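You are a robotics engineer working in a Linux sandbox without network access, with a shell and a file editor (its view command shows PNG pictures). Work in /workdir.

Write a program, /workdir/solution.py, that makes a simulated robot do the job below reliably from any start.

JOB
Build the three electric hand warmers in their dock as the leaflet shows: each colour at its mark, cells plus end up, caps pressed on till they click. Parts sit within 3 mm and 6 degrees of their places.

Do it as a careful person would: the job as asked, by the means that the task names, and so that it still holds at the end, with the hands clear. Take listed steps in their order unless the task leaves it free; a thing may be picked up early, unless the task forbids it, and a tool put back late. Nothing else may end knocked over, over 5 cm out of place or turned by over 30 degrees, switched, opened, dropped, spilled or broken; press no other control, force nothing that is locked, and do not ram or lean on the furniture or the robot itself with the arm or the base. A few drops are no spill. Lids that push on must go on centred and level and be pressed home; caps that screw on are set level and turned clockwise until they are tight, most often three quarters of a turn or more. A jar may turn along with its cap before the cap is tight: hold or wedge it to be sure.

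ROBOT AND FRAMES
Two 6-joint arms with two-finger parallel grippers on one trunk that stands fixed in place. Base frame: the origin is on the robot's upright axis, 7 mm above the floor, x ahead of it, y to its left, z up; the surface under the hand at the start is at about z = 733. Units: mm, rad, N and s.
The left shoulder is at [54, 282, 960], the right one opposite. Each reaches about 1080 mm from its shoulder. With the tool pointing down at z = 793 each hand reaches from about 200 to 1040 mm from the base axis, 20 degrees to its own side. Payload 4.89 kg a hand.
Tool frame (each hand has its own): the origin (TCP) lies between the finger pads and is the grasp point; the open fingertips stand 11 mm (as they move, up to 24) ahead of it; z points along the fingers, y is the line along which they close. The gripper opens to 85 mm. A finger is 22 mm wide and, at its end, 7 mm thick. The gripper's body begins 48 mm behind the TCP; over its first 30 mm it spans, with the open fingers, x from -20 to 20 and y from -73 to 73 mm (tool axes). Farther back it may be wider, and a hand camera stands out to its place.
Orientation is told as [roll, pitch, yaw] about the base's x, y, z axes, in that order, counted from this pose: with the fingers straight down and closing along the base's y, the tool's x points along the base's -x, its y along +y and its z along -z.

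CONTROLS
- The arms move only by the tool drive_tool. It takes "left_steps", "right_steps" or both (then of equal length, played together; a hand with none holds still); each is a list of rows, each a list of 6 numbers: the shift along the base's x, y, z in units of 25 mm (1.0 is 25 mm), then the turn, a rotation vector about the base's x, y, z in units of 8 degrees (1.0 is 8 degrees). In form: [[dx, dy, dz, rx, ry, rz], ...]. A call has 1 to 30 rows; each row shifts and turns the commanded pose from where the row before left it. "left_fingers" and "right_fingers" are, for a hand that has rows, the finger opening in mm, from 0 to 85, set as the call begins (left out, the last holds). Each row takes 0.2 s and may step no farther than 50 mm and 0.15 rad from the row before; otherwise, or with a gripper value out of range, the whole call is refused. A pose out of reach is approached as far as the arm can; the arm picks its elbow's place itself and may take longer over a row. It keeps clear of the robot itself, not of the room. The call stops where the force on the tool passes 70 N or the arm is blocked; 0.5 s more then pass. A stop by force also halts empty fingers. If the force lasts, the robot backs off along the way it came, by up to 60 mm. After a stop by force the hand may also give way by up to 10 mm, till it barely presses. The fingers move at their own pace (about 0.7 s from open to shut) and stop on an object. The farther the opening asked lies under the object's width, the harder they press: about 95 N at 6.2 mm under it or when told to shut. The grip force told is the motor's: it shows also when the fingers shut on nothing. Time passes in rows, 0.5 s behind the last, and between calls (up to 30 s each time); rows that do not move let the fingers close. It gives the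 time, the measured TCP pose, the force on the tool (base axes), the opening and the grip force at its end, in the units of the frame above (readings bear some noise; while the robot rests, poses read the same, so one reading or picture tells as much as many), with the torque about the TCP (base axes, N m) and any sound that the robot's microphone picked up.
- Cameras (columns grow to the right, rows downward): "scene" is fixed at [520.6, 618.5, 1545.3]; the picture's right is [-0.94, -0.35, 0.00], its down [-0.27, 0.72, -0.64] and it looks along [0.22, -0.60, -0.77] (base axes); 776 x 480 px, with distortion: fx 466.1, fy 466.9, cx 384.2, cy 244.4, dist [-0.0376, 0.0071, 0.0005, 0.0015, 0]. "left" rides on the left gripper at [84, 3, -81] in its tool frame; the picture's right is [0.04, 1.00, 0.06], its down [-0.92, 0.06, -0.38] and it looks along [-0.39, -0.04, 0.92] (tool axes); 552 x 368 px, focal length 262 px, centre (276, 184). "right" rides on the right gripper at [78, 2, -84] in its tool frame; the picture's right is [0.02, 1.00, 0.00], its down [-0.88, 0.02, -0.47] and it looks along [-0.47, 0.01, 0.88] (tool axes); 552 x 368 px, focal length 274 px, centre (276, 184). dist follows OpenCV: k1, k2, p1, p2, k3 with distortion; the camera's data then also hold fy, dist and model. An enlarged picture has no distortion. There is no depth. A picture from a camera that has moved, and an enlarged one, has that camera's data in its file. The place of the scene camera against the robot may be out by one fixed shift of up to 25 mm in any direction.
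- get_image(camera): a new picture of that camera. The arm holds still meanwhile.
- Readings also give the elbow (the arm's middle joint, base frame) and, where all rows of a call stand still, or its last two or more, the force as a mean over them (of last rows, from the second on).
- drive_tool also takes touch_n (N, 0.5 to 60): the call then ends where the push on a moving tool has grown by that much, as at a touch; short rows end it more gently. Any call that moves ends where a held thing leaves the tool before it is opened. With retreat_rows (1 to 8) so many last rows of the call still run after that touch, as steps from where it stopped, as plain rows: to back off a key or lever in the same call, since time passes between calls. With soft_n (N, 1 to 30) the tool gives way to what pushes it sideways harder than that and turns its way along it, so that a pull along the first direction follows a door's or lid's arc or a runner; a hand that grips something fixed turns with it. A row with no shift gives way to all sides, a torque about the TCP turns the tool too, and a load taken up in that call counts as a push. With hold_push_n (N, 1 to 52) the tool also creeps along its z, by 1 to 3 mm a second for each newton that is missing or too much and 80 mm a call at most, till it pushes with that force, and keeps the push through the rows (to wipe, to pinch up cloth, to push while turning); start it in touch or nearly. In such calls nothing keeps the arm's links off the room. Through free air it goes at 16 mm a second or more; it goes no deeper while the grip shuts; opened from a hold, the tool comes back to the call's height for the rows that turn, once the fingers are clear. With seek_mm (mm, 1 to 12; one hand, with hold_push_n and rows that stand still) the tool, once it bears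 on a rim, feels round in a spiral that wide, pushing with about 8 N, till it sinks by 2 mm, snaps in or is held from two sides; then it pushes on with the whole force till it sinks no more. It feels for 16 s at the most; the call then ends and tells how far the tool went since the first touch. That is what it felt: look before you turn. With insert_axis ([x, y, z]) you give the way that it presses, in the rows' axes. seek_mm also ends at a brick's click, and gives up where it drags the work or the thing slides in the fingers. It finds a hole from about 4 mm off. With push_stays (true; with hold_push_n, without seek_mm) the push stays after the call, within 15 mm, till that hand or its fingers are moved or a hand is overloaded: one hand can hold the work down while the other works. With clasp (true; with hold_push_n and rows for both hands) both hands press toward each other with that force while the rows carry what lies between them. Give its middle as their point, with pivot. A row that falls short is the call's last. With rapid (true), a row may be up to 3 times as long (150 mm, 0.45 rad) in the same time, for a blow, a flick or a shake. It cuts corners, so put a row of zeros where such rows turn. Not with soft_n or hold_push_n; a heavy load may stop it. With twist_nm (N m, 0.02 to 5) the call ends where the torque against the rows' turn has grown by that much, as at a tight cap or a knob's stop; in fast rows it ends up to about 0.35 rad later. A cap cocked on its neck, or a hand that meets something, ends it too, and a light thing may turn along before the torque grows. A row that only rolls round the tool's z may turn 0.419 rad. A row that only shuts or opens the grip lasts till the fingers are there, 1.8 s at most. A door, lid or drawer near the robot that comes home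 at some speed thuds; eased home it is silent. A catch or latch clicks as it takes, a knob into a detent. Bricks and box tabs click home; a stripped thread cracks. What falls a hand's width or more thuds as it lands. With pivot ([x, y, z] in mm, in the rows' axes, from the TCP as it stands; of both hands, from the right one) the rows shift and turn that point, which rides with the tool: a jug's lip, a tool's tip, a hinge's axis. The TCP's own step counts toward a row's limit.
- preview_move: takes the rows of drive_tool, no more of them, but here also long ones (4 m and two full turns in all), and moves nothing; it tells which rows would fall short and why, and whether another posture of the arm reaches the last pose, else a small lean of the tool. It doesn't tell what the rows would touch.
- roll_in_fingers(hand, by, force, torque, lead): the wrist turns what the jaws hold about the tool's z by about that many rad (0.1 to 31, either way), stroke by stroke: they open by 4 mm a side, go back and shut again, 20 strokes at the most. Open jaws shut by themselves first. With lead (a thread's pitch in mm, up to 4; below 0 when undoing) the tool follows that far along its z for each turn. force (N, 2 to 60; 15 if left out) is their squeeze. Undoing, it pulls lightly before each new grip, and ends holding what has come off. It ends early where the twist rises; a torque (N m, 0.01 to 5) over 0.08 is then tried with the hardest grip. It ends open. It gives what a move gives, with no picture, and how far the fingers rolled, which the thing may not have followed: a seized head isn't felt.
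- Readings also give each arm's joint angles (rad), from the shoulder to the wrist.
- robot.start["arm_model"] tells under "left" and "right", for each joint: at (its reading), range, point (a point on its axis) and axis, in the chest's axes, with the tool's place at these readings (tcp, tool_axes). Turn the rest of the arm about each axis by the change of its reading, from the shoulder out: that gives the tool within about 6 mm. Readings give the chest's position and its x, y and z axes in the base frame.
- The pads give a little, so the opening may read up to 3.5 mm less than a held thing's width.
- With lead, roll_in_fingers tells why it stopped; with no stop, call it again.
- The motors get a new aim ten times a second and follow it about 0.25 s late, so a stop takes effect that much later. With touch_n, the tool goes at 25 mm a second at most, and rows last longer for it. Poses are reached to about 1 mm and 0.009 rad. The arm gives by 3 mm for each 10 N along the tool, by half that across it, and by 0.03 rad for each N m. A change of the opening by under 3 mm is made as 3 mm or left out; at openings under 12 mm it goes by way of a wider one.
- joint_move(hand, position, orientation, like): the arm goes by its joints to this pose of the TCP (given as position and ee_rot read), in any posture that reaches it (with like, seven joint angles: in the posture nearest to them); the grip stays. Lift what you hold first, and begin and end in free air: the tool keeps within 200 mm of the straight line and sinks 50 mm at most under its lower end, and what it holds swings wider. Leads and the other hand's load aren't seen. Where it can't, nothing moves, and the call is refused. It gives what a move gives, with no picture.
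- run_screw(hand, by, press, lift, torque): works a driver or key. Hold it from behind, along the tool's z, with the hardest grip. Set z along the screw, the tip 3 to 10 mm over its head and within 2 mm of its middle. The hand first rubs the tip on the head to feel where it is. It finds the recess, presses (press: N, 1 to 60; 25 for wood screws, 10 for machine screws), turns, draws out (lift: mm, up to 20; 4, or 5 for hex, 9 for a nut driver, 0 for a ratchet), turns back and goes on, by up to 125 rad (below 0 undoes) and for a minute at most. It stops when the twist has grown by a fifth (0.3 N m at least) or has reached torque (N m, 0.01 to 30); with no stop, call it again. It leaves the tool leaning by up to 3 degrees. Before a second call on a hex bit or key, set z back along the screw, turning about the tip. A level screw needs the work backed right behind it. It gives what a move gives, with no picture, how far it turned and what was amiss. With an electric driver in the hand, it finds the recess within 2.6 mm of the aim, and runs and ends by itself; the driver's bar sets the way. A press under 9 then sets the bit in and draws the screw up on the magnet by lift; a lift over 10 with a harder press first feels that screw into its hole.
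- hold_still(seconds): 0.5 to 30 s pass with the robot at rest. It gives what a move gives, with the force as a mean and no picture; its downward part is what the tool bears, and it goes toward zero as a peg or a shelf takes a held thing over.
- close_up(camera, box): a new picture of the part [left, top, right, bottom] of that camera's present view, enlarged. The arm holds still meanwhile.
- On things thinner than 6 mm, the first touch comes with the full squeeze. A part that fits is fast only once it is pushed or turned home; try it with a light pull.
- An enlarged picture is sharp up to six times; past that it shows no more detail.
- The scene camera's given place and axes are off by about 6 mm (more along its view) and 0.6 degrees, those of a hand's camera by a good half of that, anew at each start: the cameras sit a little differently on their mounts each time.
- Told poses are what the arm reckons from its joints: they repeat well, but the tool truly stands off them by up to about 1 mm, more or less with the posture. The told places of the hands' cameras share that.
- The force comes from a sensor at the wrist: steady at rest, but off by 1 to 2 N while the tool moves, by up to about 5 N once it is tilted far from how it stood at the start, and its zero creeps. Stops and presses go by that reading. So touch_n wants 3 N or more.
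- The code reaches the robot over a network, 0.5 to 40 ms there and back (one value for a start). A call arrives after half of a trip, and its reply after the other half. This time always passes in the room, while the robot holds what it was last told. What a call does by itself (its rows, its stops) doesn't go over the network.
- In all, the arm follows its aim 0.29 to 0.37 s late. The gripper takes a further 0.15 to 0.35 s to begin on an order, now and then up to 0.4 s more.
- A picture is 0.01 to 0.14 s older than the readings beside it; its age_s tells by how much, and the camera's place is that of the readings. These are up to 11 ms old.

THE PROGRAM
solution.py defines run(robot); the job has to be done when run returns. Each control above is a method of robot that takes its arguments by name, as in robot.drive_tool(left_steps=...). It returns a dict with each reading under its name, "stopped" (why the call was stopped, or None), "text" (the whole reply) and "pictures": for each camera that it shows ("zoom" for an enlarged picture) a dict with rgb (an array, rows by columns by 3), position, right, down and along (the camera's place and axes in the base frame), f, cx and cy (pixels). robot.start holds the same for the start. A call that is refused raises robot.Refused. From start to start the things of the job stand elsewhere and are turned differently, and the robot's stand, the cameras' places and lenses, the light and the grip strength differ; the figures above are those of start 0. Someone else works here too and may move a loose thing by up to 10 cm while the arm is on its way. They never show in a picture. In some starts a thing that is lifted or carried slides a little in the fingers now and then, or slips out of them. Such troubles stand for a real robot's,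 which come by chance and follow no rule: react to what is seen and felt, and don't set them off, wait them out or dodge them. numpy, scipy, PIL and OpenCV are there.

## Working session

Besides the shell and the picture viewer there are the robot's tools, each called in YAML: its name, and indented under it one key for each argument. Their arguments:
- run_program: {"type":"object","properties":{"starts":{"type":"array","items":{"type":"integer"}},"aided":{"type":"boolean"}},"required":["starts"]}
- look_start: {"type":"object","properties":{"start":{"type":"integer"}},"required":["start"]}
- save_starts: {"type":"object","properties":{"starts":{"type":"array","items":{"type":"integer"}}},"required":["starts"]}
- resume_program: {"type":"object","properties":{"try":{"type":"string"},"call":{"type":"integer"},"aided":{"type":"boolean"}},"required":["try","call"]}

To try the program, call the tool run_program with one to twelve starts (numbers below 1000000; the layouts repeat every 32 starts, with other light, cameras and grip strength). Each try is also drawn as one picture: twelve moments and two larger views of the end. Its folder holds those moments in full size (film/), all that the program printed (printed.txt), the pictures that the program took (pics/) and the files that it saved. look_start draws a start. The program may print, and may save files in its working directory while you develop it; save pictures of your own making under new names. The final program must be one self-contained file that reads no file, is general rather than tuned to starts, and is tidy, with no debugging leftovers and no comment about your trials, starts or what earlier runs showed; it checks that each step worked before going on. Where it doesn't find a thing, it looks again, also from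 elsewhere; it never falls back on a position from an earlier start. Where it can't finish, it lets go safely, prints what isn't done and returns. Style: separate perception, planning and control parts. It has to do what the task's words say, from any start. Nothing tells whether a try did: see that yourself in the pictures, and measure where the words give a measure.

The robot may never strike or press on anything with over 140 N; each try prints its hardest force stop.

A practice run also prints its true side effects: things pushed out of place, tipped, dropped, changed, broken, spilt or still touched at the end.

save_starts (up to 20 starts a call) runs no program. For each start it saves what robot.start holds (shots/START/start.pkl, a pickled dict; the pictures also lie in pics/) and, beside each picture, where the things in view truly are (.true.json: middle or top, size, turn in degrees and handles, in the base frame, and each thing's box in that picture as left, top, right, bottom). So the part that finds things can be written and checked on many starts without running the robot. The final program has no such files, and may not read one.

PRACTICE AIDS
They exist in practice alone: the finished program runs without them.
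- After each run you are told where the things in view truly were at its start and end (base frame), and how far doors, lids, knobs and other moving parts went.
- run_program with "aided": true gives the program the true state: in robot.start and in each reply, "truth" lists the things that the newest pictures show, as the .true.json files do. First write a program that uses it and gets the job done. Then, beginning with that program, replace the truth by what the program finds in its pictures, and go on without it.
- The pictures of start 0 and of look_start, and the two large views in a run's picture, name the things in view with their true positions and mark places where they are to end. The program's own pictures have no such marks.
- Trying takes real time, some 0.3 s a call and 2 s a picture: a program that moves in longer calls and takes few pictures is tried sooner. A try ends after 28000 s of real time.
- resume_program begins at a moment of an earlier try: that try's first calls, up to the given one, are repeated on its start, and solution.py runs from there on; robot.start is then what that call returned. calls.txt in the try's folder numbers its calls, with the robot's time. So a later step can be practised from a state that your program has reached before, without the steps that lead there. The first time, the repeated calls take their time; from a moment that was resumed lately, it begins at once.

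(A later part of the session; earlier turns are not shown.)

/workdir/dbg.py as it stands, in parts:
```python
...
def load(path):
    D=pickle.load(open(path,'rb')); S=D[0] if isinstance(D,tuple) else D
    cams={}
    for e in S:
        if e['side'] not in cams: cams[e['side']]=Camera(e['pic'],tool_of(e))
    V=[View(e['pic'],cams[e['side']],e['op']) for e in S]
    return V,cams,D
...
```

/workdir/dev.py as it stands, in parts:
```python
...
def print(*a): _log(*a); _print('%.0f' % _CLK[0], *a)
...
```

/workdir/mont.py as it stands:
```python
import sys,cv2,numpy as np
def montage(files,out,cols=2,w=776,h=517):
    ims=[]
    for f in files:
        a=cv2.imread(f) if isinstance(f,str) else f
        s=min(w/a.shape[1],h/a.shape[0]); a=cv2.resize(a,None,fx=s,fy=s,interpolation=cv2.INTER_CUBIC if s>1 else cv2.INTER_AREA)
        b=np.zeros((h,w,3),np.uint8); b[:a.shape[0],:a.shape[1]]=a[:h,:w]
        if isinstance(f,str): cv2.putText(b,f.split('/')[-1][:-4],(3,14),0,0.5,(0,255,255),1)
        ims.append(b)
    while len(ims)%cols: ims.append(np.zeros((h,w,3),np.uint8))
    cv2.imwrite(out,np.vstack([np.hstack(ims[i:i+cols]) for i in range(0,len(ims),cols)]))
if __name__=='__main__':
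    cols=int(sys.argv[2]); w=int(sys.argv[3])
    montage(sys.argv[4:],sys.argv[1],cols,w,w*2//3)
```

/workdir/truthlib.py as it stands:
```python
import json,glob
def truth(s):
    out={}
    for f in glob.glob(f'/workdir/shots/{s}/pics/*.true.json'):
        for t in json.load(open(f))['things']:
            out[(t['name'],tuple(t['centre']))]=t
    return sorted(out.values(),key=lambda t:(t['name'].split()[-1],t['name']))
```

```bash
cd /workdir && cat src/9_job* dev.py dbg.py build.py ed.py lg
```

```text
# ======================================================================================
# The job
# ======================================================================================

class Job:
    MOST_SETBACKS = 3  # for one part
    MOST_MOVES = 6  # for one part
    MOST_PRESS = 62.0

    def __init__(self, robot):
        self.robot = robot
        self.arms = {side: Arm(robot, side) for side in SIDES}
        self.bench = self.planner = None

    # ---- getting about ----

    def travel(self, arm, goal, fingers=None):
        """Brings the arm to a pose in free air, with the other arm out of the way."""
        for other in self.arms.values():
            if other is not arm:
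                self.park(other)
        self.cross(arm, goal, fingers)

    def park(self, arm):
        if arm.distance_to(parking_pose(arm.side)) > 10:
            self.cross(arm, parking_pose(arm.side))

    def cross(self, arm, goal, fingers=None):
        poses = [goal]
        if self.bench:
            poses = Terrain(self.bench).path(arm.side, arm.aim, goal, max(arm.opening, fingers or 0), arm.load)
        arm.go(poses, 30.0 if arm.load else 48.0, fingers)

    # ---- looking ----

    def locate_trays(self):
        for arm in self.arms.values():
            self.park(arm)
        picture = self.robot.get_image(camera="scene")["pictures"]["scene"]
        views = [View(picture, Camera(picture, np.eye(4)))]
        for x, y in ((560, 280), (680, 120), (680, 440)):
            for side, arm in self.arms.items():
                self.travel(arm, shift(x, y * SIDES[side], 1120) @ turn(y=-10) @ FINGERS_DOWN)
                views.append(arm.look())
            trays = find_trays(views, WORK_LEVEL + TRAY_RIM)
            if len(trays) >= 2:
                return trays
        raise Setback("the trays are not to be seen")

    def survey(self):
        """Looks the whole workplace over and brings the bench up to date."""
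        trays = self.bench.trays if self.bench and len(self.bench.trays) >= 2 else self.locate_trays()
        overview = []
        for side, arm in reversed(self.arms.items()):
            for pose in survey_poses(side, trays):
                self.travel(arm, pose, FULL_OPENING)
                overview.append(arm.look())
        self.locate_dock(overview)
        candidates = self.bench.find_candidates(overview)
        likely = self.bench.shortlist(candidates, 0.36, spare=1)
        close_views = self.inspect([part.middle for part in likely])
        close_views += [self.look_from(end * part.pose[:3, 2] + UP, part.middle)
                        for part in likely if part.tipped == 1 and part.merit > 0.5 for end in (TOP, BOTTOM)]
        self.bench.take_stock(candidates, overview, close_views)

    def locate_dock(self, overview):
        if self.bench and self.bench.follow_dock(overview):
            return
        found = find_dock(overview)
        if found is None:
            raise Setback("the dock is not to be seen")
        dock, scale = calibrate(overview, *found)
        if self.bench:
            self.bench.dock = dock
        else:
            self.bench = Bench(overview, dock, scale)
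            self.planner = Planner(self.bench, {side: arm.camera for side, arm in self.arms.items()})

    def inspect(self, places):
        """Enlarged views of all the places, each from several sides."""
        places, views = np.array(sorted(places, key=lambda place: -place[1])), []
        while len(places):
            group = np.linalg.norm(places - places[0], axis=1) < 300
            side, poses = inspection_poses((places[group].min(0) + places[group].max(0)) / 2)
            for pose in poses:
                self.travel(self.arms[side], pose, FULL_OPENING)
                left = places[group]
                while len(left):
                    near = np.linalg.norm(left - left[0], axis=1) < 75
                    views.append(self.arms[side].look_at((left[near].min(0) + left[near].max(0)) / 2, 75))
                    left = left[~near]
            places = places[~group]
        return views

    def look_from(self, direction, point):
        side, tool = self.planner.viewing(point, direction)
        self.travel(self.arms[side], tool, FULL_OPENING)
        return self.arms[side].look_at(point, 50)

    # ---- taking and placing ----

    def take(self, arm, move):
        """Looks at the part from close above, and takes hold of it."""
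        part, tool = move.part, move.part.pose @ move.grasp
        tips = apply(tool, pad_shape(move.width).corners)[:, 2].min()
        rise = np.vstack(part.solids)[:, 2].max() - tips
        way = unit(UP - tool[:3, 1] * tool[2, 1])
        self.travel(arm, shift(*way * (rise + 25)) @ tool, move.width + FINGER_GAP)
        view = arm.look_at(part.middle, 48)
        seen = refit(part, [view], [1.5, 1.5, 0.7, 1, 1, 3], self.bench.blockers(but=part))
        if seen.merit < 0.5 or np.linalg.norm(seen.middle - part.middle) > 5:
            raise Setback(f"the {part} is no longer where it was", tool)
        tool = seen.pose @ move.grasp
        arm.go([shift(*way * (rise + 6)) @ tool], pace=12.0)
        arm.feel_to(tool, 6)
        if arm.distance_to(tool) > 2.5:
            raise Setback(f"the fingers met something on their way to the {part}", tool)
        pinch = [0, 0, fingertip(move.width)]
        x, _, z = apply(inverse(arm.pose) @ tool, pinch) - pinch
        arm.set_fingers(move.width - arm.SQUEEZE)
        if not arm.holding or abs(arm.opening - move.width) > 3.5:
            arm.set_fingers(max(arm.opening, move.width) + FINGER_GAP)
            raise Setback(f"the fingers did not get the {part}", tool)
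        self.bench.loose.remove(part)
        arm.load = replace(part, pose=shift(x, 0, z) @ inverse(move.grasp))

    def check_hold(self, arm):
        """Measures how the part sits between the fingers, where it may have slid down or swung."""
        held = arm.carried()
        view = arm.look_at(held.middle, 50)
        pinch = shift(*apply(arm.pose, [0, 0, fingertip(arm.opening) - 6])) @ turn(z=heading(arm.pose[:3, 1]) - 90)
        slid, swung = (refit(held, [view], freedom, frame=pinch, reaches=(16, 8, 4, 2, 1))
                       for freedom in ([0.3, 0.3, 6, 0.3, 0.4, 0.3], [4, 0.3, 6, 0.3, 10, 0.3]))
        seen = swung if swung.merit > slid.merit + 0.15 else slid
        if seen.merit < 0.4:
            raise Setback(f"the {held} does not sit in the fingers as it should")
        arm.load.pose = inverse(arm.pose) @ seen.pose

    def let_go(self, arm):
        top = np.vstack(arm.carried().solids)[:, 2].max()
        arm.load = None
        arm.set_fingers(arm.opening + FINGER_GAP)
        arm.rise(top + 25 - apply(arm.pose, pad_shape(arm.opening).corners)[:, 2].min())

    def set_down(self, arm, spot):
        """Puts the part on the table, and sees that it stays there."""
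        self.travel(arm, shift(z=25) @ spot @ inverse(arm.load.pose))
        self.check_hold(arm)
        tool = spot @ inverse(arm.load.pose)
        arm.go([shift(z=8) @ tool], pace=10.0)
        arm.feel_to(shift(z=-1) @ tool, 4)
        part = replace(arm.load, pose=spot)
        self.let_go(arm)
        views = [arm.look_at(part.middle, 48)]
        views.append(self.look_from(np.cross(UP, unit(views[0].eye - part.middle)) + UP, part.middle))
        part = refit(part, views)
        if part.merit < 0.6:
            raise Setback(f"the {part} did not stay as it was set down")
        self.bench.loose.append(part)

    def insert(self, arm, seat, spin):
        """Lines the part up with its seat by sight and lowers it in by feel."""
        bench, entry = self.bench, ENTRY[seat.kind] * self.bench.scale
        planned = bench.part_at(seat).pose @ spin @ inverse(arm.load.pose)
        self.travel(arm, shift(z=entry + 20) @ planned)
        for x, y in ((0, 0), (0, 0), (2, 0), (-2, 0), (0, 2), (0, -2)):
            self.check_hold(arm)
            mouth = apply(bench.part_at(seat).pose, [0, 0, entry - 12])
            goal = bench.sight_seat(seat, arm.look_at(mouth, 50), arm.carried())
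            if goal is None:
                raise Setback(f"the place for the {seat} does not look as it should", planned)
            home = goal @ shift(x, y) @ spin @ inverse(arm.load.pose)
            if angle_between(home[:3, 2], planned[:3, 2]) > 15:
                break
            room = -Terrain(bench).intrusion(apply(home, hand_points(round(arm.opening + FINGER_GAP))), 0)
            lowest = max(-1.0, 1.0 - room)
            arm.go([shift(z=entry + 14) @ home], pace=10.0)
            arm.feel_to(shift(z=lowest) @ home, 7)
            if arm.pose[2, 3] - home[2, 3] < entry - min(entry / 2, 10):
                self.let_go(arm)
                seat.filled = True
                return
            arm.rise(home[2, 3] + entry + 20 - arm.pose[2, 3], pace=10.0)
        raise Setback(f"the {arm.load} does not go into its place", planned)

    def see_in_seat(self, seat, arm):
        """The part that has been put into the seat, as it is seen; the arm may be over it already."""
        bench, part = self.bench, self.bench.part_at(seat)
        top = apply(part.pose, [0, 0, part.shape.high[2]])
        views = [arm.look_at(top, 48)] if arm else []
        if not arm or not part.turns_end_to(TOP, views[0]):
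            views.append(self.look_from(UP, top))
        around = [bench.blockers()[0]] + [bench.part_at(other).box for other in bench.seats if other.filled
                                          and other is not seat and (other.warmer != seat.warmer or seat.kind == "cell")]
        for z in np.arange(0, ENTRY[seat.kind], 7):
            seen = refit(replace(part, pose=shift(z=z) @ part.pose), views, [0.7, 0.7, 2, 1, 1, 1], around)
            if seen.merit > 0.6 and bench.entered(seen, seat):
                return seen
        seat.filled = False
        raise Setback(f"the {seat} is not in its place")

    def press(self, seat, proud, force):
        """Presses on the part's top until it snaps or the force is reached; tells how proud it then stands."""
        part = self.bench.part_at(seat)
        opening = {"shell": part.shape.size[1] - 4, "cap": 12.0}.get(seat.kind, 0.0)
        yaws = heading(part.pose[:3, 0]) + np.arange(0, 360, 180 if seat.kind == "shell" else 15)
        plan = self.planner.pressing(apply(part.pose, [0, 0, part.shape.high[2]]), opening, yaws)
        if plan is None:
            raise Setback(f"the {seat} cannot be reached from above")
        arm, tool = self.arms[plan[0]], plan[1]
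        self.travel(arm, shift(z=proud + 20) @ tool, opening)
        arm.go([shift(z=proud + 6) @ tool], pace=10.0)
        snaps, unloaded = arm.snaps, arm.force[2]
        arm.feel_to(shift(z=-3) @ tool, 5)
        for _ in range(30):
            push, proud = arm.force[2] - unloaded, arm.pose[2, 3] - tool[2, 3]
            if arm.snaps > snaps or push > force - 3 or proud < -4:
                break
            arm.rise(-np.clip((force - push) / 3, 1, 3.5), pace=2.0)
        arm.rise(push / 2 + 25, pace=12.0)
        return arm, proud

    def finish(self, seat, arm=None, clicked=False):
        """Sees that the part is home, pressing it where it is not; a cap is pressed until it clicks."""
        proud = self.see_in_seat(seat, arm).middle[2] - self.bench.part_at(seat).middle[2]
        for _ in range(2):
            if proud > 2.5 or (seat.kind == "cap" and not clicked):
                snaps = self.snaps()
                arm, proud = self.press(seat, proud, self.MOST_PRESS if seat.kind == "cap" else 40)
                clicked = self.snaps() > snaps
                self.see_in_seat(seat, arm)
        if proud > 2.5:
            raise Setback(f"the {seat} does not go home")
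        if seat.kind == "cap" and not clicked:
            print(f"The {seat} is pressed fully down, but no click was heard.")
        seat.done = True

    def snaps(self):
        return sum(arm.snaps for arm in self.arms.values())

    def advance(self):
        """Does the next thing toward the step whose turn it is."""
        kind = self.bench.step()
        for seat in self.bench.seats:
            if seat.filled and not seat.done:
                return self.finish(seat)
        move = self.planner.next_move(kind)
        if move is None:
            raise Setback(f"no {kind} is to be found where it can be taken")
        arm = self.arms[move.side]
        self.take(arm, move)
        if move.seat is None:
            return self.set_down(arm, move.spot @ move.spin)
        snaps = self.snaps()
        self.insert(arm, move.seat, move.spin)
        return self.finish(move.seat, arm, self.snaps() > snaps)

    # ---- the whole ----

    def withdraw(self):
        """Lifts the hands clear, puts down what is still held and parks the arms."""
        for arm in self.arms.values():
            if arm.pose[2, 3] < WORK_LEVEL + 200:
                arm.rise(70)
            if arm.load:
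                tool = self.planner.laying_aside(arm.side, arm.carried(), arm.pose, arm.opening)
                self.travel(arm, shift(z=40) @ tool)
                arm.feel_to(shift(z=-10) @ tool, 4)
                self.let_go(arm)
                arm.rise(50)
            self.park(arm)

    def undone(self):
        return [str(seat) for seat in self.bench.seats if not seat.done] if self.bench else ["everything"]

    def build(self):
        """Works through the steps; after each setback it looks the workplace over anew."""
        setbacks = collections.Counter()
        while setbacks[len(self.undone())] <= self.MOST_SETBACKS + 1:
            try:
                self.withdraw()
                if not self.undone() or setbacks[len(self.undone())] >= self.MOST_SETBACKS:
                    return
                self.survey()
                moves = collections.Counter()
                while self.undone():
                    moves[len(self.undone())] += 1
                    if moves[len(self.undone())] > self.MOST_MOVES:
                        raise Setback(f"no {self.bench.step()} gets any nearer to its place")
                    self.advance()
            except Setback as setback:
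                print(f"Setback: {setback}.")
                setbacks[len(self.undone())] += 1
                if setback.tool is not None:
                    self.bench.awkward.append(setback.tool)


def run(robot):
    job = Job(robot)
    job.build()
    print("Not done: " + ", ".join(job.undone()) + "." if job.undone() else "All three warmers are built.")


# ---- development harness ----
import pickle as _pk, time as _tm, traceback as _tb
np.set_printoptions(precision=1, suppress=True, linewidth=200)
_LOG = []; _REC = []; _CLK = [0]
def _log(*a): _LOG.append('%6.1f ' % _CLK[0] + ' '.join(str(x) for x in a))
def _rest(p):
    z = p.pose[2]; return 'U' if z[2] > .7 else 'D' if z[2] < -.7 else 'B' if abs(z[1]) > .7 else 'N'
def _ps(p): return '%s%s m%.2f %s y%d t%d' % (p, _rest(p), p.merit, p.middle, heading(p.pose[:3, 0]), angle_between(p.pose[:3, 2], UP))
class _Rob:
    def __init__(s, r): s.r = r; s.start = r.start; s.Refused = r.Refused; _REC.append(('start', {}, r.start))
    def __getattr__(s, n):
        def call(**k):
            r = getattr(s.r, n)(**k); _REC.append((n, k, r)); _CLK[0] = r.get('clock', _CLK[0])
            if n == 'drive_tool':
                side = 'left' if 'left_steps' in k else 'right'
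                ex = [l[:130] for l in r['text'].split('\n') if not l.startswith(('left_', 'right_', 'chest', 'clock', 'left joints', 'right joints', 'mean'))]
                if ex or r['stopped'] or np.linalg.norm(r[side + '_contact_force']) > (6 if r[side + '_opening'] > 14 else 45):
                    _log('   #%d' % (len(_REC) - 1), side[0], np.array(r[side + '_position']), 'F', np.array(r[side + '_contact_force']), 'op', r[side + '_opening'], r[side + '_finger_force'], ex)
            return r
        return call
def _wrap(owner, name, after):
    f = getattr(owner, name) if owner else globals()[name]
    def g(*a, **k):
        t = _tm.process_time(); r = f(*a, **k); after(r, _tm.process_time() - t, *a); return r
    if owner: setattr(owner, name, g)
    else: globals()[name] = g
_wrap(None, 'calibrate', lambda r, t, *a: _log('dock', r[0][:3, 3], '%.1f s=%.4f' % (heading(r[0][:3, 0]), r[1])))
_wrap(Bench, 'find_candidates', lambda r, t, b, *a: _log('cands', len(r), 'trays', len(b.trays), 'sockets', len(b.sockets), 'cpu %.1f' % t))
_wrap(Bench, 'take_stock', lambda r, t, b, *a: _log('stock #%d' % (len(_REC) - 1), len(b.loose), 'of', sum(not s.filled for s in b.seats), 'zooms', len(a[2]), 'cpu %.1f' % t, '\n   ' + '\n   '.join(map(_ps, b.loose)), '\n   obst', [(o[:, :2].mean(0).astype(int).tolist(), int(o[0, 2] - b.table), len(o)) for o in b.obstacles if len(o) < 1000]))
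_wrap(Planner, 'next_move', lambda m, t, *a: _log('MOVE #%d' % (len(_REC) - 1), m and (_ps(m.part), m.side, 'cost %.1f w %.1f tilt %d' % (m.cost, m.width, angle_between(m.grasp[:3, 2], -UP)), str(m.seat) if m.seat else m.spot[:3, 3]), 'cpu %.1f' % t))
_wrap(None, 'refit', lambda r, t, p, v, *a: len(v) <= 2 and a and _log('   fit #%d' % (len(_REC) - 1), p.kind, 'm%.2f' % r.merit, 'd', r.middle - p.middle, as_vector(r.pose @ inverse(p.pose))[3:]))
_wrap(Bench, 'sight_seat', lambda r, t, b, seat, *a: _log('   seat #%d' % (len(_REC) - 1), r is not None and (r - b.part_at(seat).pose)[:3, 3], '%.2f' % _SUP[0]))
_SUP = [0]
_wrap(None, 'fit_pose', lambda r, t, *a: _SUP.__setitem__(0, r[1]))
_wrap(Job, 'press', lambda r, t, *a: _log('   pressed, proud %.1f' % r[1]))
_run = run
_print = print
def print(*a): _log(*a); _print('%.0f' % _CLK[0], *a)
def run(robot):
    try: _run(_Rob(robot))
    except Exception: print(_tb.format_exc()[-900:])
    _print('calls', len(_REC), 'pics', sum(n != 'drive_tool' for n, _, _ in _REC))
    if not getattr(robot, 'offline', 0) == 1:
        open('log.txt', 'w').write('\n'.join(_LOG) + '\n'); _pk.dump(_REC, open('rec.pkl', 'wb'))
import subprocess,sys,pickle,time
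subprocess.run([sys.executable,'/workdir/build.py'])
sys.path.insert(0,'/workdir')
from sol import *
import sol
from mont import montage
np.set_printoptions(precision=2,suppress=True,linewidth=170)
def tool_of(e):
    T=np.eye(4); T[:3,:3]=e['R']; T[:3,3]=e['pos']; return T
def load(path):
    D=pickle.load(open(path,'rb')); S=D[0] if isinstance(D,tuple) else D
    cams={}
    for e in S:
        if e['side'] not in cams: cams[e['side']]=Camera(e['pic'],tool_of(e))
    V=[View(e['pic'],cams[e['side']],e['op']) for e in S]
    return V,cams,D
def draw(view,items,z=1,blockers=(),crop=None):
    im=cv2.resize(view.rgb[...,::-1],None,fx=z,fy=z,interpolation=cv2.INTER_CUBIC)
    for shape,pose in items:
        e=find_edges(shape,pose,view,4,blockers)
        if not len(e.points): continue
        ok=(e.strength*ramp(np.abs(e.offset),3,1.5)).max(1)
        for p,o in zip(view.project(e.points),ok):
            cv2.circle(im,tuple(np.round(((p+.5)*z-.5)*16).astype(int)),12,(0,255,255) if o>.5 else (0,0,255),-1,cv2.LINE_AA,4)
    if crop is not None:
        c=view.project(crop[0])*z; r=crop[1]*z*view.focal/np.linalg.norm(view.eye-crop[0])
        im=cv2.getRectSubPix(im,(int(3*r),int(2*r)),(float(c[0]),float(c[1])))
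    return im
from truthlib import truth
def cal(st):
    V,cams,D=load(f'runs/008_start{st}/S.pkl'); P,s,M=pickle.load(open('tmp/cal.pkl','rb'))[st]
    for k in cams: cams[k].mount=M[k]
    return V,cams,D,P,s
def kind_of(t): return t['name'].split()[-1]
def colour_of(t): c=t['name'].split()[0]; return c if c in COLOURS else None
import os
class Run:
    def __init__(s,name):
        s.R=R=pickle.load(open(f'/workdir/runs/{name}/rec.pkl','rb'))
        class F: start=R[0][2]
        s.arms={k:Arm(F,k) for k in SIDES}; s.V={}; s.tool={}; s.surveys=[]; cur=[]
        for k,(n,a,r) in enumerate(R):
            if n=='drive_tool':
                for arm in s.arms.values(): arm.read(r)
                s.tool[k]=s.arms['left' if 'left_steps' in a else 'right'].pose
            elif n in('get_image','close_up') and a['camera']!='scene':
                arm=s.arms[a['camera']]; s.V[k]=View(list(r['pictures'].values())[0],arm.camera,arm.opening)
                if n=='get_image' and arm.pose[2,3]<1100: cur.append(k)
                elif n=='close_up' and cur: s.surveys.append(cur); cur=[]
        if cur: s.surveys.append(cur)
        f=f'/workdir/runs/{name}/cal.pkl'; ov=s.views(s.surveys[0])
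        if not os.path.exists(f):
            d,sc=calibrate(ov,*find_dock(ov)); pickle.dump((d,sc,{k:a.camera.mount for k,a in s.arms.items()}),open(f,'wb'))
        s.dock,s.scale,M=pickle.load(open(f,'rb'))
        for k in M: s.arms[k].camera.mount=M[k]
        s.bench=Bench(ov,s.dock,s.scale)
    def views(s,ks): return [s.V[k] for k in ks if k in s.V]
    def fill(s,kinds):
        for seat in s.bench.seats: seat.filled=seat.kind in kinds
def rest(p):
    z=p.pose[2]; return 'U' if z[2]>.7 else 'D' if z[2]<-.7 else 'B' if abs(z[1])>.7 else 'N'
def ps(p): return '%s%s m%.2f %s y%d t%d'%(p,rest(p),p.merit,p.middle.round(1),heading(p.pose[:3,0 if abs(p.pose[2,2])>.7 else 2]),angle_between(p.pose[:3,2],UP))
def shares(part,views,blockers=()):
    out=[]
    for paint,end,points in part.shape.patches:
        pl=[(v,patch_pixels(part,points,v,blockers)) for v in views if part.turns_end_to(end,v)]
        vals=[x for v,px in pl if px.size for x in look_up(v.paints[paint],px)[0]]
        out.append('%s %.2f'%(paint,np.mean(vals)/255) if len(vals)>=3 else '-')
    return ' '.join(out)+' sup %.2f'%Edges.joined([find_edges(part.shape,part.pose,v,4,blockers) for v in views]).support()
import glob,sys
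src=''.join(open(f).read() for f in sorted(glob.glob('/workdir/src/[0-9]*.py')))
open('/workdir/sol.py','w').write(src)
if len(sys.argv)>1:
    extra=''.join(open(f).read() for f in sys.argv[1:] if f!='final')
    open('/workdir/solution.py','w').write(src+extra)
def sub(f,a,b,n=1):
    f='/workdir/src/'+f if not f.startswith('/') else f
    s=open(f).read(); assert a in s,(f,a); open(f,'w').write(s.replace(a,b) if n==0 else s.replace(a,b,n))
def cut(f,a,b,new):
    """replace from the start of a up to the start of b (None = end)"""
    f='/workdir/src/'+f if not f.startswith('/') else f
    s=open(f).read(); i=s.index(a); j=s.index(b,i+1) if b else len(s); open(f,'w').write(s[:i]+new+s[j:])
#!/bin/bash
# lg run from to
grep -v '^   [a-z]' /workdir/runs/$1/log.txt | awk -v a=${2:-0} -v b=${3:-99999} '$1>=a && $1<=b' | sed 's/stopped in row/row/; s/ ([a-z]* hand): the force on the tool changed by.*/ touch/; s/   */ /g' | cut -c1-${4:-200}
```

```bash
cd /workdir; ls runs; ls runs/011_start6 | head; cat show.py replay.py truthlib.py; du -sh runs; df -h /workdir
```

```text
002_start0
003_start0
004_start0
005_start0
006_start0
007_start0
008_start0
008_start1
008_start10
008_start2
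008_start3
008_start6
008_start7
008_start9
009_start0
010_start0
010_start1
010_start2
010_start3
011_start1
011_start2
011_start3
011_start4
011_start5
011_start6
011_start7
011_start9
cal.pkl
calls.txt
film
film.png
log.txt
pics
printed.txt
rec.pkl
solution.py
import pickle,sys,cv2,numpy as np
from mont import montage
ims=[]; cols=int(sys.argv[1]); w=int(sys.argv[2])
for a in sys.argv[3:]:
    if 'start' in a: R=pickle.load(open(f'runs/{a}/rec.pkl','rb')); n=a.split('start')[1]; continue
    k=int(a); p=R[k][2]['pictures']; im=np.ascontiguousarray(list(p.values())[0]['rgb'][...,::-1]); cv2.putText(im,n+':'+str(k),(3,18),0,0.7,(0,255,255),2); ims.append(im)
montage(ims,'tmp/m.png',cols,w,w*2//3)
"""replay.py run : runs that run's own solution on its recorded replies, and dumps what each single-view check saw"""
import sys,pickle,importlib.util,numpy as np
def load(name):
    spec=importlib.util.spec_from_file_location('old',f'/workdir/runs/{name}/solution.py'); m=importlib.util.module_from_spec(spec); sys.modules['old']=m; spec.loader.exec_module(m)
    R=pickle.load(open(f'/workdir/runs/{name}/rec.pkl','rb'))
    class End(BaseException): pass
    class Fake:
        offline=1; start=R[0][2]; k=0; stop=len(R)
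        class Refused(Exception): pass
        def __getattr__(s,n):
            def call(**a):
                Fake.k+=1
                if Fake.k>=Fake.stop or R[Fake.k][0]!=n: raise End()
                return R[Fake.k][2]
            return call
    def go(stop=None):
        Fake.stop=stop or len(R)
        try: m.run(Fake())
        except End: print('replay ended at',Fake.k)
    return m,Fake,go
if __name__=='__main__':
    m,Fake,go=load(sys.argv[1]); out=[]
    f=m.Job.check_hold
    def g(job,arm,view):
        out.append(dict(k=Fake.k,kind=arm.load.kind,hold=arm.load.pose.copy(),id=id(arm.load),first=not hasattr(arm.load,'seen'),dock=job.bench.dock.copy(),filled=[s.filled for s in job.bench.seats])); arm.load.seen=1; return f(job,arm,view)
    m.Job.check_hold=g; m._print=lambda *a:None; go(); pickle.dump(out,open(f'/workdir/runs/{sys.argv[1]}/holds.pkl','wb'))
import json,glob
def truth(s):
    out={}
    for f in glob.glob(f'/workdir/shots/{s}/pics/*.true.json'):
        for t in json.load(open(f))['things']:
            out[(t['name'],tuple(t['centre']))]=t
    return sorted(out.values(),key=lambda t:(t['name'].split()[-1],t['name']))
3.2G	runs
Filesystem      Size  Used Avail Use% Mounted on
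/dev/vda        252G  4.6G   77G   6% /
```

View /workdir/start0/pics/000_scene.png

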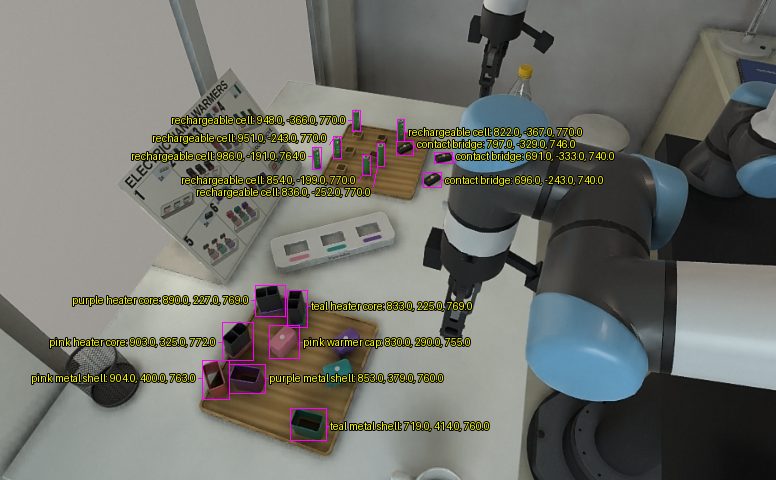

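```bash
cd /workdir && ./lg 011_start6 560 9999 170 | tail -70
```

```text
 561.0 #400 r [ 903.7 -126.1 868.9] F [-0.2 1. 2.6] op 11.5 0.5 ["row 3 touch
 572.0 #409 r [ 905.2 -123.1 865.5] F [-1. 6.6 47.5] op 12.5 3.5 []
 573.2 #410 r [ 905.3 -122.8 865.5] F [-2.4 6. 52.6] op 12.5 3.7 []
 574.4 #411 r [ 905.3 -122.9 865.4] F [-2. 8. 58.9] op 12.7 4.1 []
 575.4 #412 r [ 905.3 -122.6 865.4] F [-3.8 5.3 60.8] op 12.5 3.9 []
 577.2 pressed, proud 10.9
 577.2 fit #414 cap m0.00 d [0.2 0.1 0.9] [0.8 0.1 0.3]
 577.2 fit #414 cap m0.37 d [-0.2 -0.1 -0.2] [-0.5 0.2 -0. ]
 577.2 fit #414 cap m0.42 d [-0. -0.2 -2.3] [ 0.7 0.4 -0.1]
 577.2 fit #414 cap m0.02 d [-0.2 -0.3 -1.2] [-0.1 0.5 0.4]
 577.2 Setback: the cap of the purple warmer is not in its place.
 636.4 cands 5 trays 2 sockets 6 cpu 2.5
 650.4 stock #472 1 of 1 zooms 3 cpu 1.6 
 650.4 MOVE #472 ('purple capU m0.73 [ 897.7 -126.4 823.9] y-56 t8', 'right', 'cost 11.9 w 47.4 tilt 8', array([634. , 44. , 731.8])) cpu 0.9
 654.9 fit #474 cap m0.91 d [0.5 0.8 0.3] [-0.6 0.4 0. ]
 664.6 fit #479 cap m0.87 d [-0. 0.2 -0.2] [ 0.2 0.3 -0.1]
 664.6 fit #479 cap m0.86 d [ 0.1 0.2 -0.3] [ 0.2 0.9 -0.1]
 667.1 #481 r [631.8 43.7 773.4] F [0. 1.5 0.8] op 47.5 21.3 ["row 3 touch
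 677.7 MOVE #487 ('purple capU m0.88 [634.2 43.2 747.8] y-90 t0', 'right', 'cost 1.7 w 27.7 tilt 8', 'cap of the purple warmer') cpu 0.2
 686.0 fit #490 cap m0.86 d [-1. -0.1 0.6] [-0.6 0. 0.1]
 696.3 fit #495 cap m0.80 d [0.3 0.3 0.9] [ 0. -0.1 -0.2]
 696.3 fit #495 cap m0.72 d [0. 0.6 1.5] [-1. -1.2 -0.2]
 696.3 seat #496 [ 0.5 -0.2 1.2] 0.85
 699.8 #498 r [ 898.5 -126.6 835. ] F [-0.3 0.4 1.4] op 27.6 23.0 ["row 9 touch
 702.5 fit #501 cap m0.92 d [-0. 0.3 2.5] [0.6 0.4 0.1]
 707.7 #504 r [ 903.3 -125.8 858.4] F [-0.1 0.4 1.1] op 11.5 0.0 ["row 4 touch
 717.4 #512 r [ 904.3 -125.5 856.4] F [-5.3 0.1 44.3] op 12.0 1.0 ['heard: snap']
 719.0 pressed, proud 1.9
 719.0 fit #514 cap m0.88 d [-0.1 0.6 1.5] [-0.6 0.7 0.4]
 724.7 All three warmers are built.
```

```bash
cd /workdir && ./lg 011_start6 395 562 150
```

```text
 397.0 fit #291 bridge m0.92 d [-0.1 0.1 -1. ] [-0.1 -0.3 0. ]
 397.0 fit #291 bridge m0.92 d [-0.3 0.3 -0.7] [-0.4 -0.5 0. ]
 397.0 seat #292 [ 0.8 -0.3 -0. ] 0.86
 402.8 fit #297 bridge m0.96 d [ 0.8 -0. 2. ] [-0.5 0.3 -0. ]
 402.8 MOVE #297 ('bridgeU m0.74 [ 747.3 -367.9 747.2] y23 t0', 'right', 'cost 3.3 w 41.7 tilt 8', 'bridge of the purple warmer') cpu 0.2
 410.5 fit #300 bridge m0.99 d [ 1.6 1.6 -0.7] [ 0.4 0.1 -0.4]
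 419.1 fit #305 bridge m0.95 d [ 0.1 0.2 -1.2] [-0.1 -0. 0. ]
 419.1 fit #305 bridge m0.97 d [ 0.5 0.7 -1.8] [-0.7 0.5 0.1]
 419.1 seat #306 [-1. 0.3 1.6] 0.80
 424.4 fit #311 bridge m0.95 d [-1.1 0.5 1.4] [-0.7 0.3 0. ]
 424.4 MOVE #311 ('bridgeU m0.74 [ 739.9 -273.9 745. ] y77 t0', 'right', 'cost 3.5 w 41.7 tilt 0', 'bridge of the teal warmer') cpu 0.1
 427.2 fit #313 bridge m0.98 d [-0.9 1.1 0.4] [0.4 0.1 0.4]
 434.5 fit #318 bridge m0.93 d [-0.1 0. 0. ] [ 0. 0.1 -0.1]
 434.5 fit #318 bridge m0.94 d [-0.2 -0.2 0.4] [-0.1 0.2 -0.1]
 434.5 seat #319 [-0.2 0.3 1. ] 0.74
 439.9 fit #324 bridge m0.94 d [0.1 0.3 1.9] [-0.6 0.4 0.3]
 439.9 MOVE #324 ('pink capU m0.82 [804.1 271.8 752.8] y167 t0', 'left', 'cost 1.3 w 27.7 tilt 0', 'cap of the pink warmer') cpu 0.3
 447.9 fit #327 cap m0.95 d [-0.4 0.2 0.3] [ 0.8 0.8 -0.8]
 457.0 fit #332 cap m0.89 d [ 0.2 0.3 -0.1] [ 0.1 0.1 -0.1]
 457.0 fit #332 cap m0.88 d [-0. 0.4 0.1] [ 0.3 0.3 -0.1]
 457.0 seat #333 [ 0.9 -0.1 -0. ] 0.85
 460.8 #335 l [785. -20.4 830.2] F [ 0. -0.1 0.8] op 27.6 23.1 ["row 10 touch
 463.5 fit #338 cap m0.96 d [ 0.3 -0.1 2.1] [0.6 0.7 0. ]
 474.4 #342 r [784.3 -20.7 857.2] F [-0.6 0.1 1.6] op 12.0 0.1 ["row 4 touch
 482.9 #349 r [784.8 -19.5 855.3] F [-5.2 -1.4 42.1] op 12.5 0.7 ['heard: snap']
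 484.5 pressed, proud 1.3
 484.5 fit #351 cap m0.84 d [-0.2 0.5 1.4] [-0.3 0.6 0.3]
 484.5 MOVE #351 ('teal capU m0.85 [695. 212.6 747.2] y-2 t0', 'right', 'cost 1.5 w 27.7 tilt 8', 'cap of the teal warmer') cpu 0.2
 487.0 fit #353 cap m0.91 d [0.2 0.2 0.4] [-0.1 1.3 -0.2]
 496.7 fit #358 cap m0.82 d [-0.2 0.2 1.1] [-0.2 -0.2 -0. ]
 496.7 fit #358 cap m0.81 d [-0.8 0.7 1.7] [-0.4 -0.4 0. ]
 496.7 seat #359 [0.1 0. 1.5] 0.75
 500.4 #361 r [841.3 -73.6 833.9] F [-0.3 0.8 1.1] op 27.6 23.0 ["row 10 touch
 503.0 fit #364 cap m0.83 d [0.5 1.1 2.8] [ 0.2 0.8 -0.4]
 508.2 #367 r [842.3 -73.8 857.3] F [0.6 0.4 1.8] op 11.5 0.1 ["row 4 touch
 517.9 #375 r [843. -73.6 855.4] F [-7.3 -2.4 47.3] op 12.0 1.5 ['heard: snap']
 519.7 pressed, proud 1.4
 519.7 fit #377 cap m0.71 d [0.2 0.5 1.8] [-0.4 0.8 0.4]
 519.7 MOVE #377 ('purple capU m0.89 [851.6 338.3 757.2] y40 t0', 'left', 'cost 4.4 w 27.7 tilt 24', 'cap of the purple warmer') cpu 0.1
 527.5 fit #380 cap m0.85 d [-0.4 -0. 0.3] [-0.8 1.4 0. ]
 538.4 fit #385 cap m0.85 d [-0.2 -0.2 0.3] [ 0. -0.2 -0.1]
 538.4 fit #385 cap m0.85 d [-0.2 -0.1 0.4] [-0. -0.2 -0. ]
 538.4 seat #386 [ 0.4 -0.4 -0. ] 0.83
 541.5 #388 l [ 894.3 -121.9 850.7] F [ 1.3 1. -0.9] op 27.6 22.6 ["row 7 touch
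 542.9 fit #390 cap m0.67 d [ 0.2 0.1 -1. ] [ 0.1 -0.2 -0.4]
 542.9 fit #390 cap m0.77 d [0. 0.4 0.5] [ 2.7 2.8 -0.2]
 542.9 seat #391 [ 0.7 -0.2 0.1] 0.76
 546.3 #393 l [ 894. -121.7 847.8] F [ 1.6 0.1 -1.2] op 27.6 22.6 ["row 9 touch
 549.3 fit #396 cap m0.00 d [0.7 0.4 6.6] [0.2 0.2 0. ]
 549.3 fit #396 cap m0.00 d [0.3 0.7 0.2] [0.9 0.6 0.2]
 549.3 fit #396 cap m0.60 d [ 0.5 0.5 -2.1] [-0.2 0.6 0.4]
 561.0 #400 r [ 903.7 -126.1 868.9] F [-0.2 1. 2.6] op 11.5 0.5 ["row 3 touch
```

```bash
cd /workdir && ls runs/011_start5/pics | wc -l; ls runs/011_start5/pics | sed -n '1,6p;$p'; tail -3 runs/011_start5/printed.txt; du -sh runs/011_start*/rec.pkl; head -5 runs/011_start5/calls.txt; grep -h Setback runs/011_start*/printed.txt runs/010*/printed.txt; python3 - <<'E'
import json,glob
print(json.load(open(glob.glob('shots/0/pics/*scene.true.json')[0]))['things'][0])
E
```

```text
444
000_left.json
000_left.png
000_right.json
000_right.png
000_scene.json
000_scene.png
516_zoom.png
643 Setback: the fingers did not get the bridge.
648 Not done: bridge of the pink warmer, cap of the pink warmer, cap of the teal warmer, cap of the purple warmer.
calls 480 pics 220
175M	runs/011_start1/rec.pkl
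150M	runs/011_start2/rec.pkl
120M	runs/011_start3/rec.pkl
117M	runs/011_start4/rec.pkl
131M	runs/011_start5/rec.pkl
114M	runs/011_start6/rec.pkl
137M	runs/011_start7/rec.pkl
154M	runs/011_start9/rec.pkl
1 2.3 s drive_tool
2 4.5 s drive_tool
3 4.5 s get_image
4 6.6 s drive_tool
5 6.6 s get_image
120 Setback: the pink core slipped out of the fingers.
631 Setback: the teal cap slipped out of the fingers.
746 Setback: no cap is to be found where it can be taken.
348 Setback: the cell slipped out of the fingers.
500 Setback: the cell does not sit in the fingers as it should.
515 Setback: the cap of the teal warmer is not in its place.
358 Setback: no cell is to be found where it can be taken.
424 Setback: the bridge is no longer where it was.
529 Setback: no bridge is to be found where it can be taken.
643 Setback: the fingers did not get the bridge.
577 Setback: the cap of the purple warmer is not in its place.
255 Setback: the pink shell is no longer where it was.
349 Setback: the cell slipped out of the fingers.
508 Setback: the cell slipped out of the fingers.
664 Setback: the place for the cell of the purple warmer does not look as it should.
735 Setback: the dock is not to be seen.
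332 Setback: the dock is no longer where it was.
482 Setback: the dock is no longer where it was.
664 Setback: the dock is no longer where it was.
282 Setback: the cell of the purple warmer does not go home.
413 Setback: the cell does not go into its place.
618 Setback: the cell of the teal warmer does not go home.
764 Setback: the cell does not go into its place.
933 Setback: the cell does not go into its place.
287 Setback: the right arm was stopped on its way.
404 Setback: the dock is no longer where it was.
519 Setback: no cell is to be found where it can be taken.
606 Setback: no cell is to be found where it can be taken.
694 Setback: no cell is to be found where it can be taken.
216 Setback: the purple shell cannot be set down as it is held.
341 Setback: the dock is no longer where it was.
461 Setback: the dock is no longer where it was.
{'name': 'pink heater core', 'centre': [903.0, 325.0, 772.0], 'size': [49.0, 29.0, 61.0], 'yaw': 75.0, 'tilt': 9, 'foot_top_z': [738.0, 805.0], 'box': [222, 322, 253, 360]}
```

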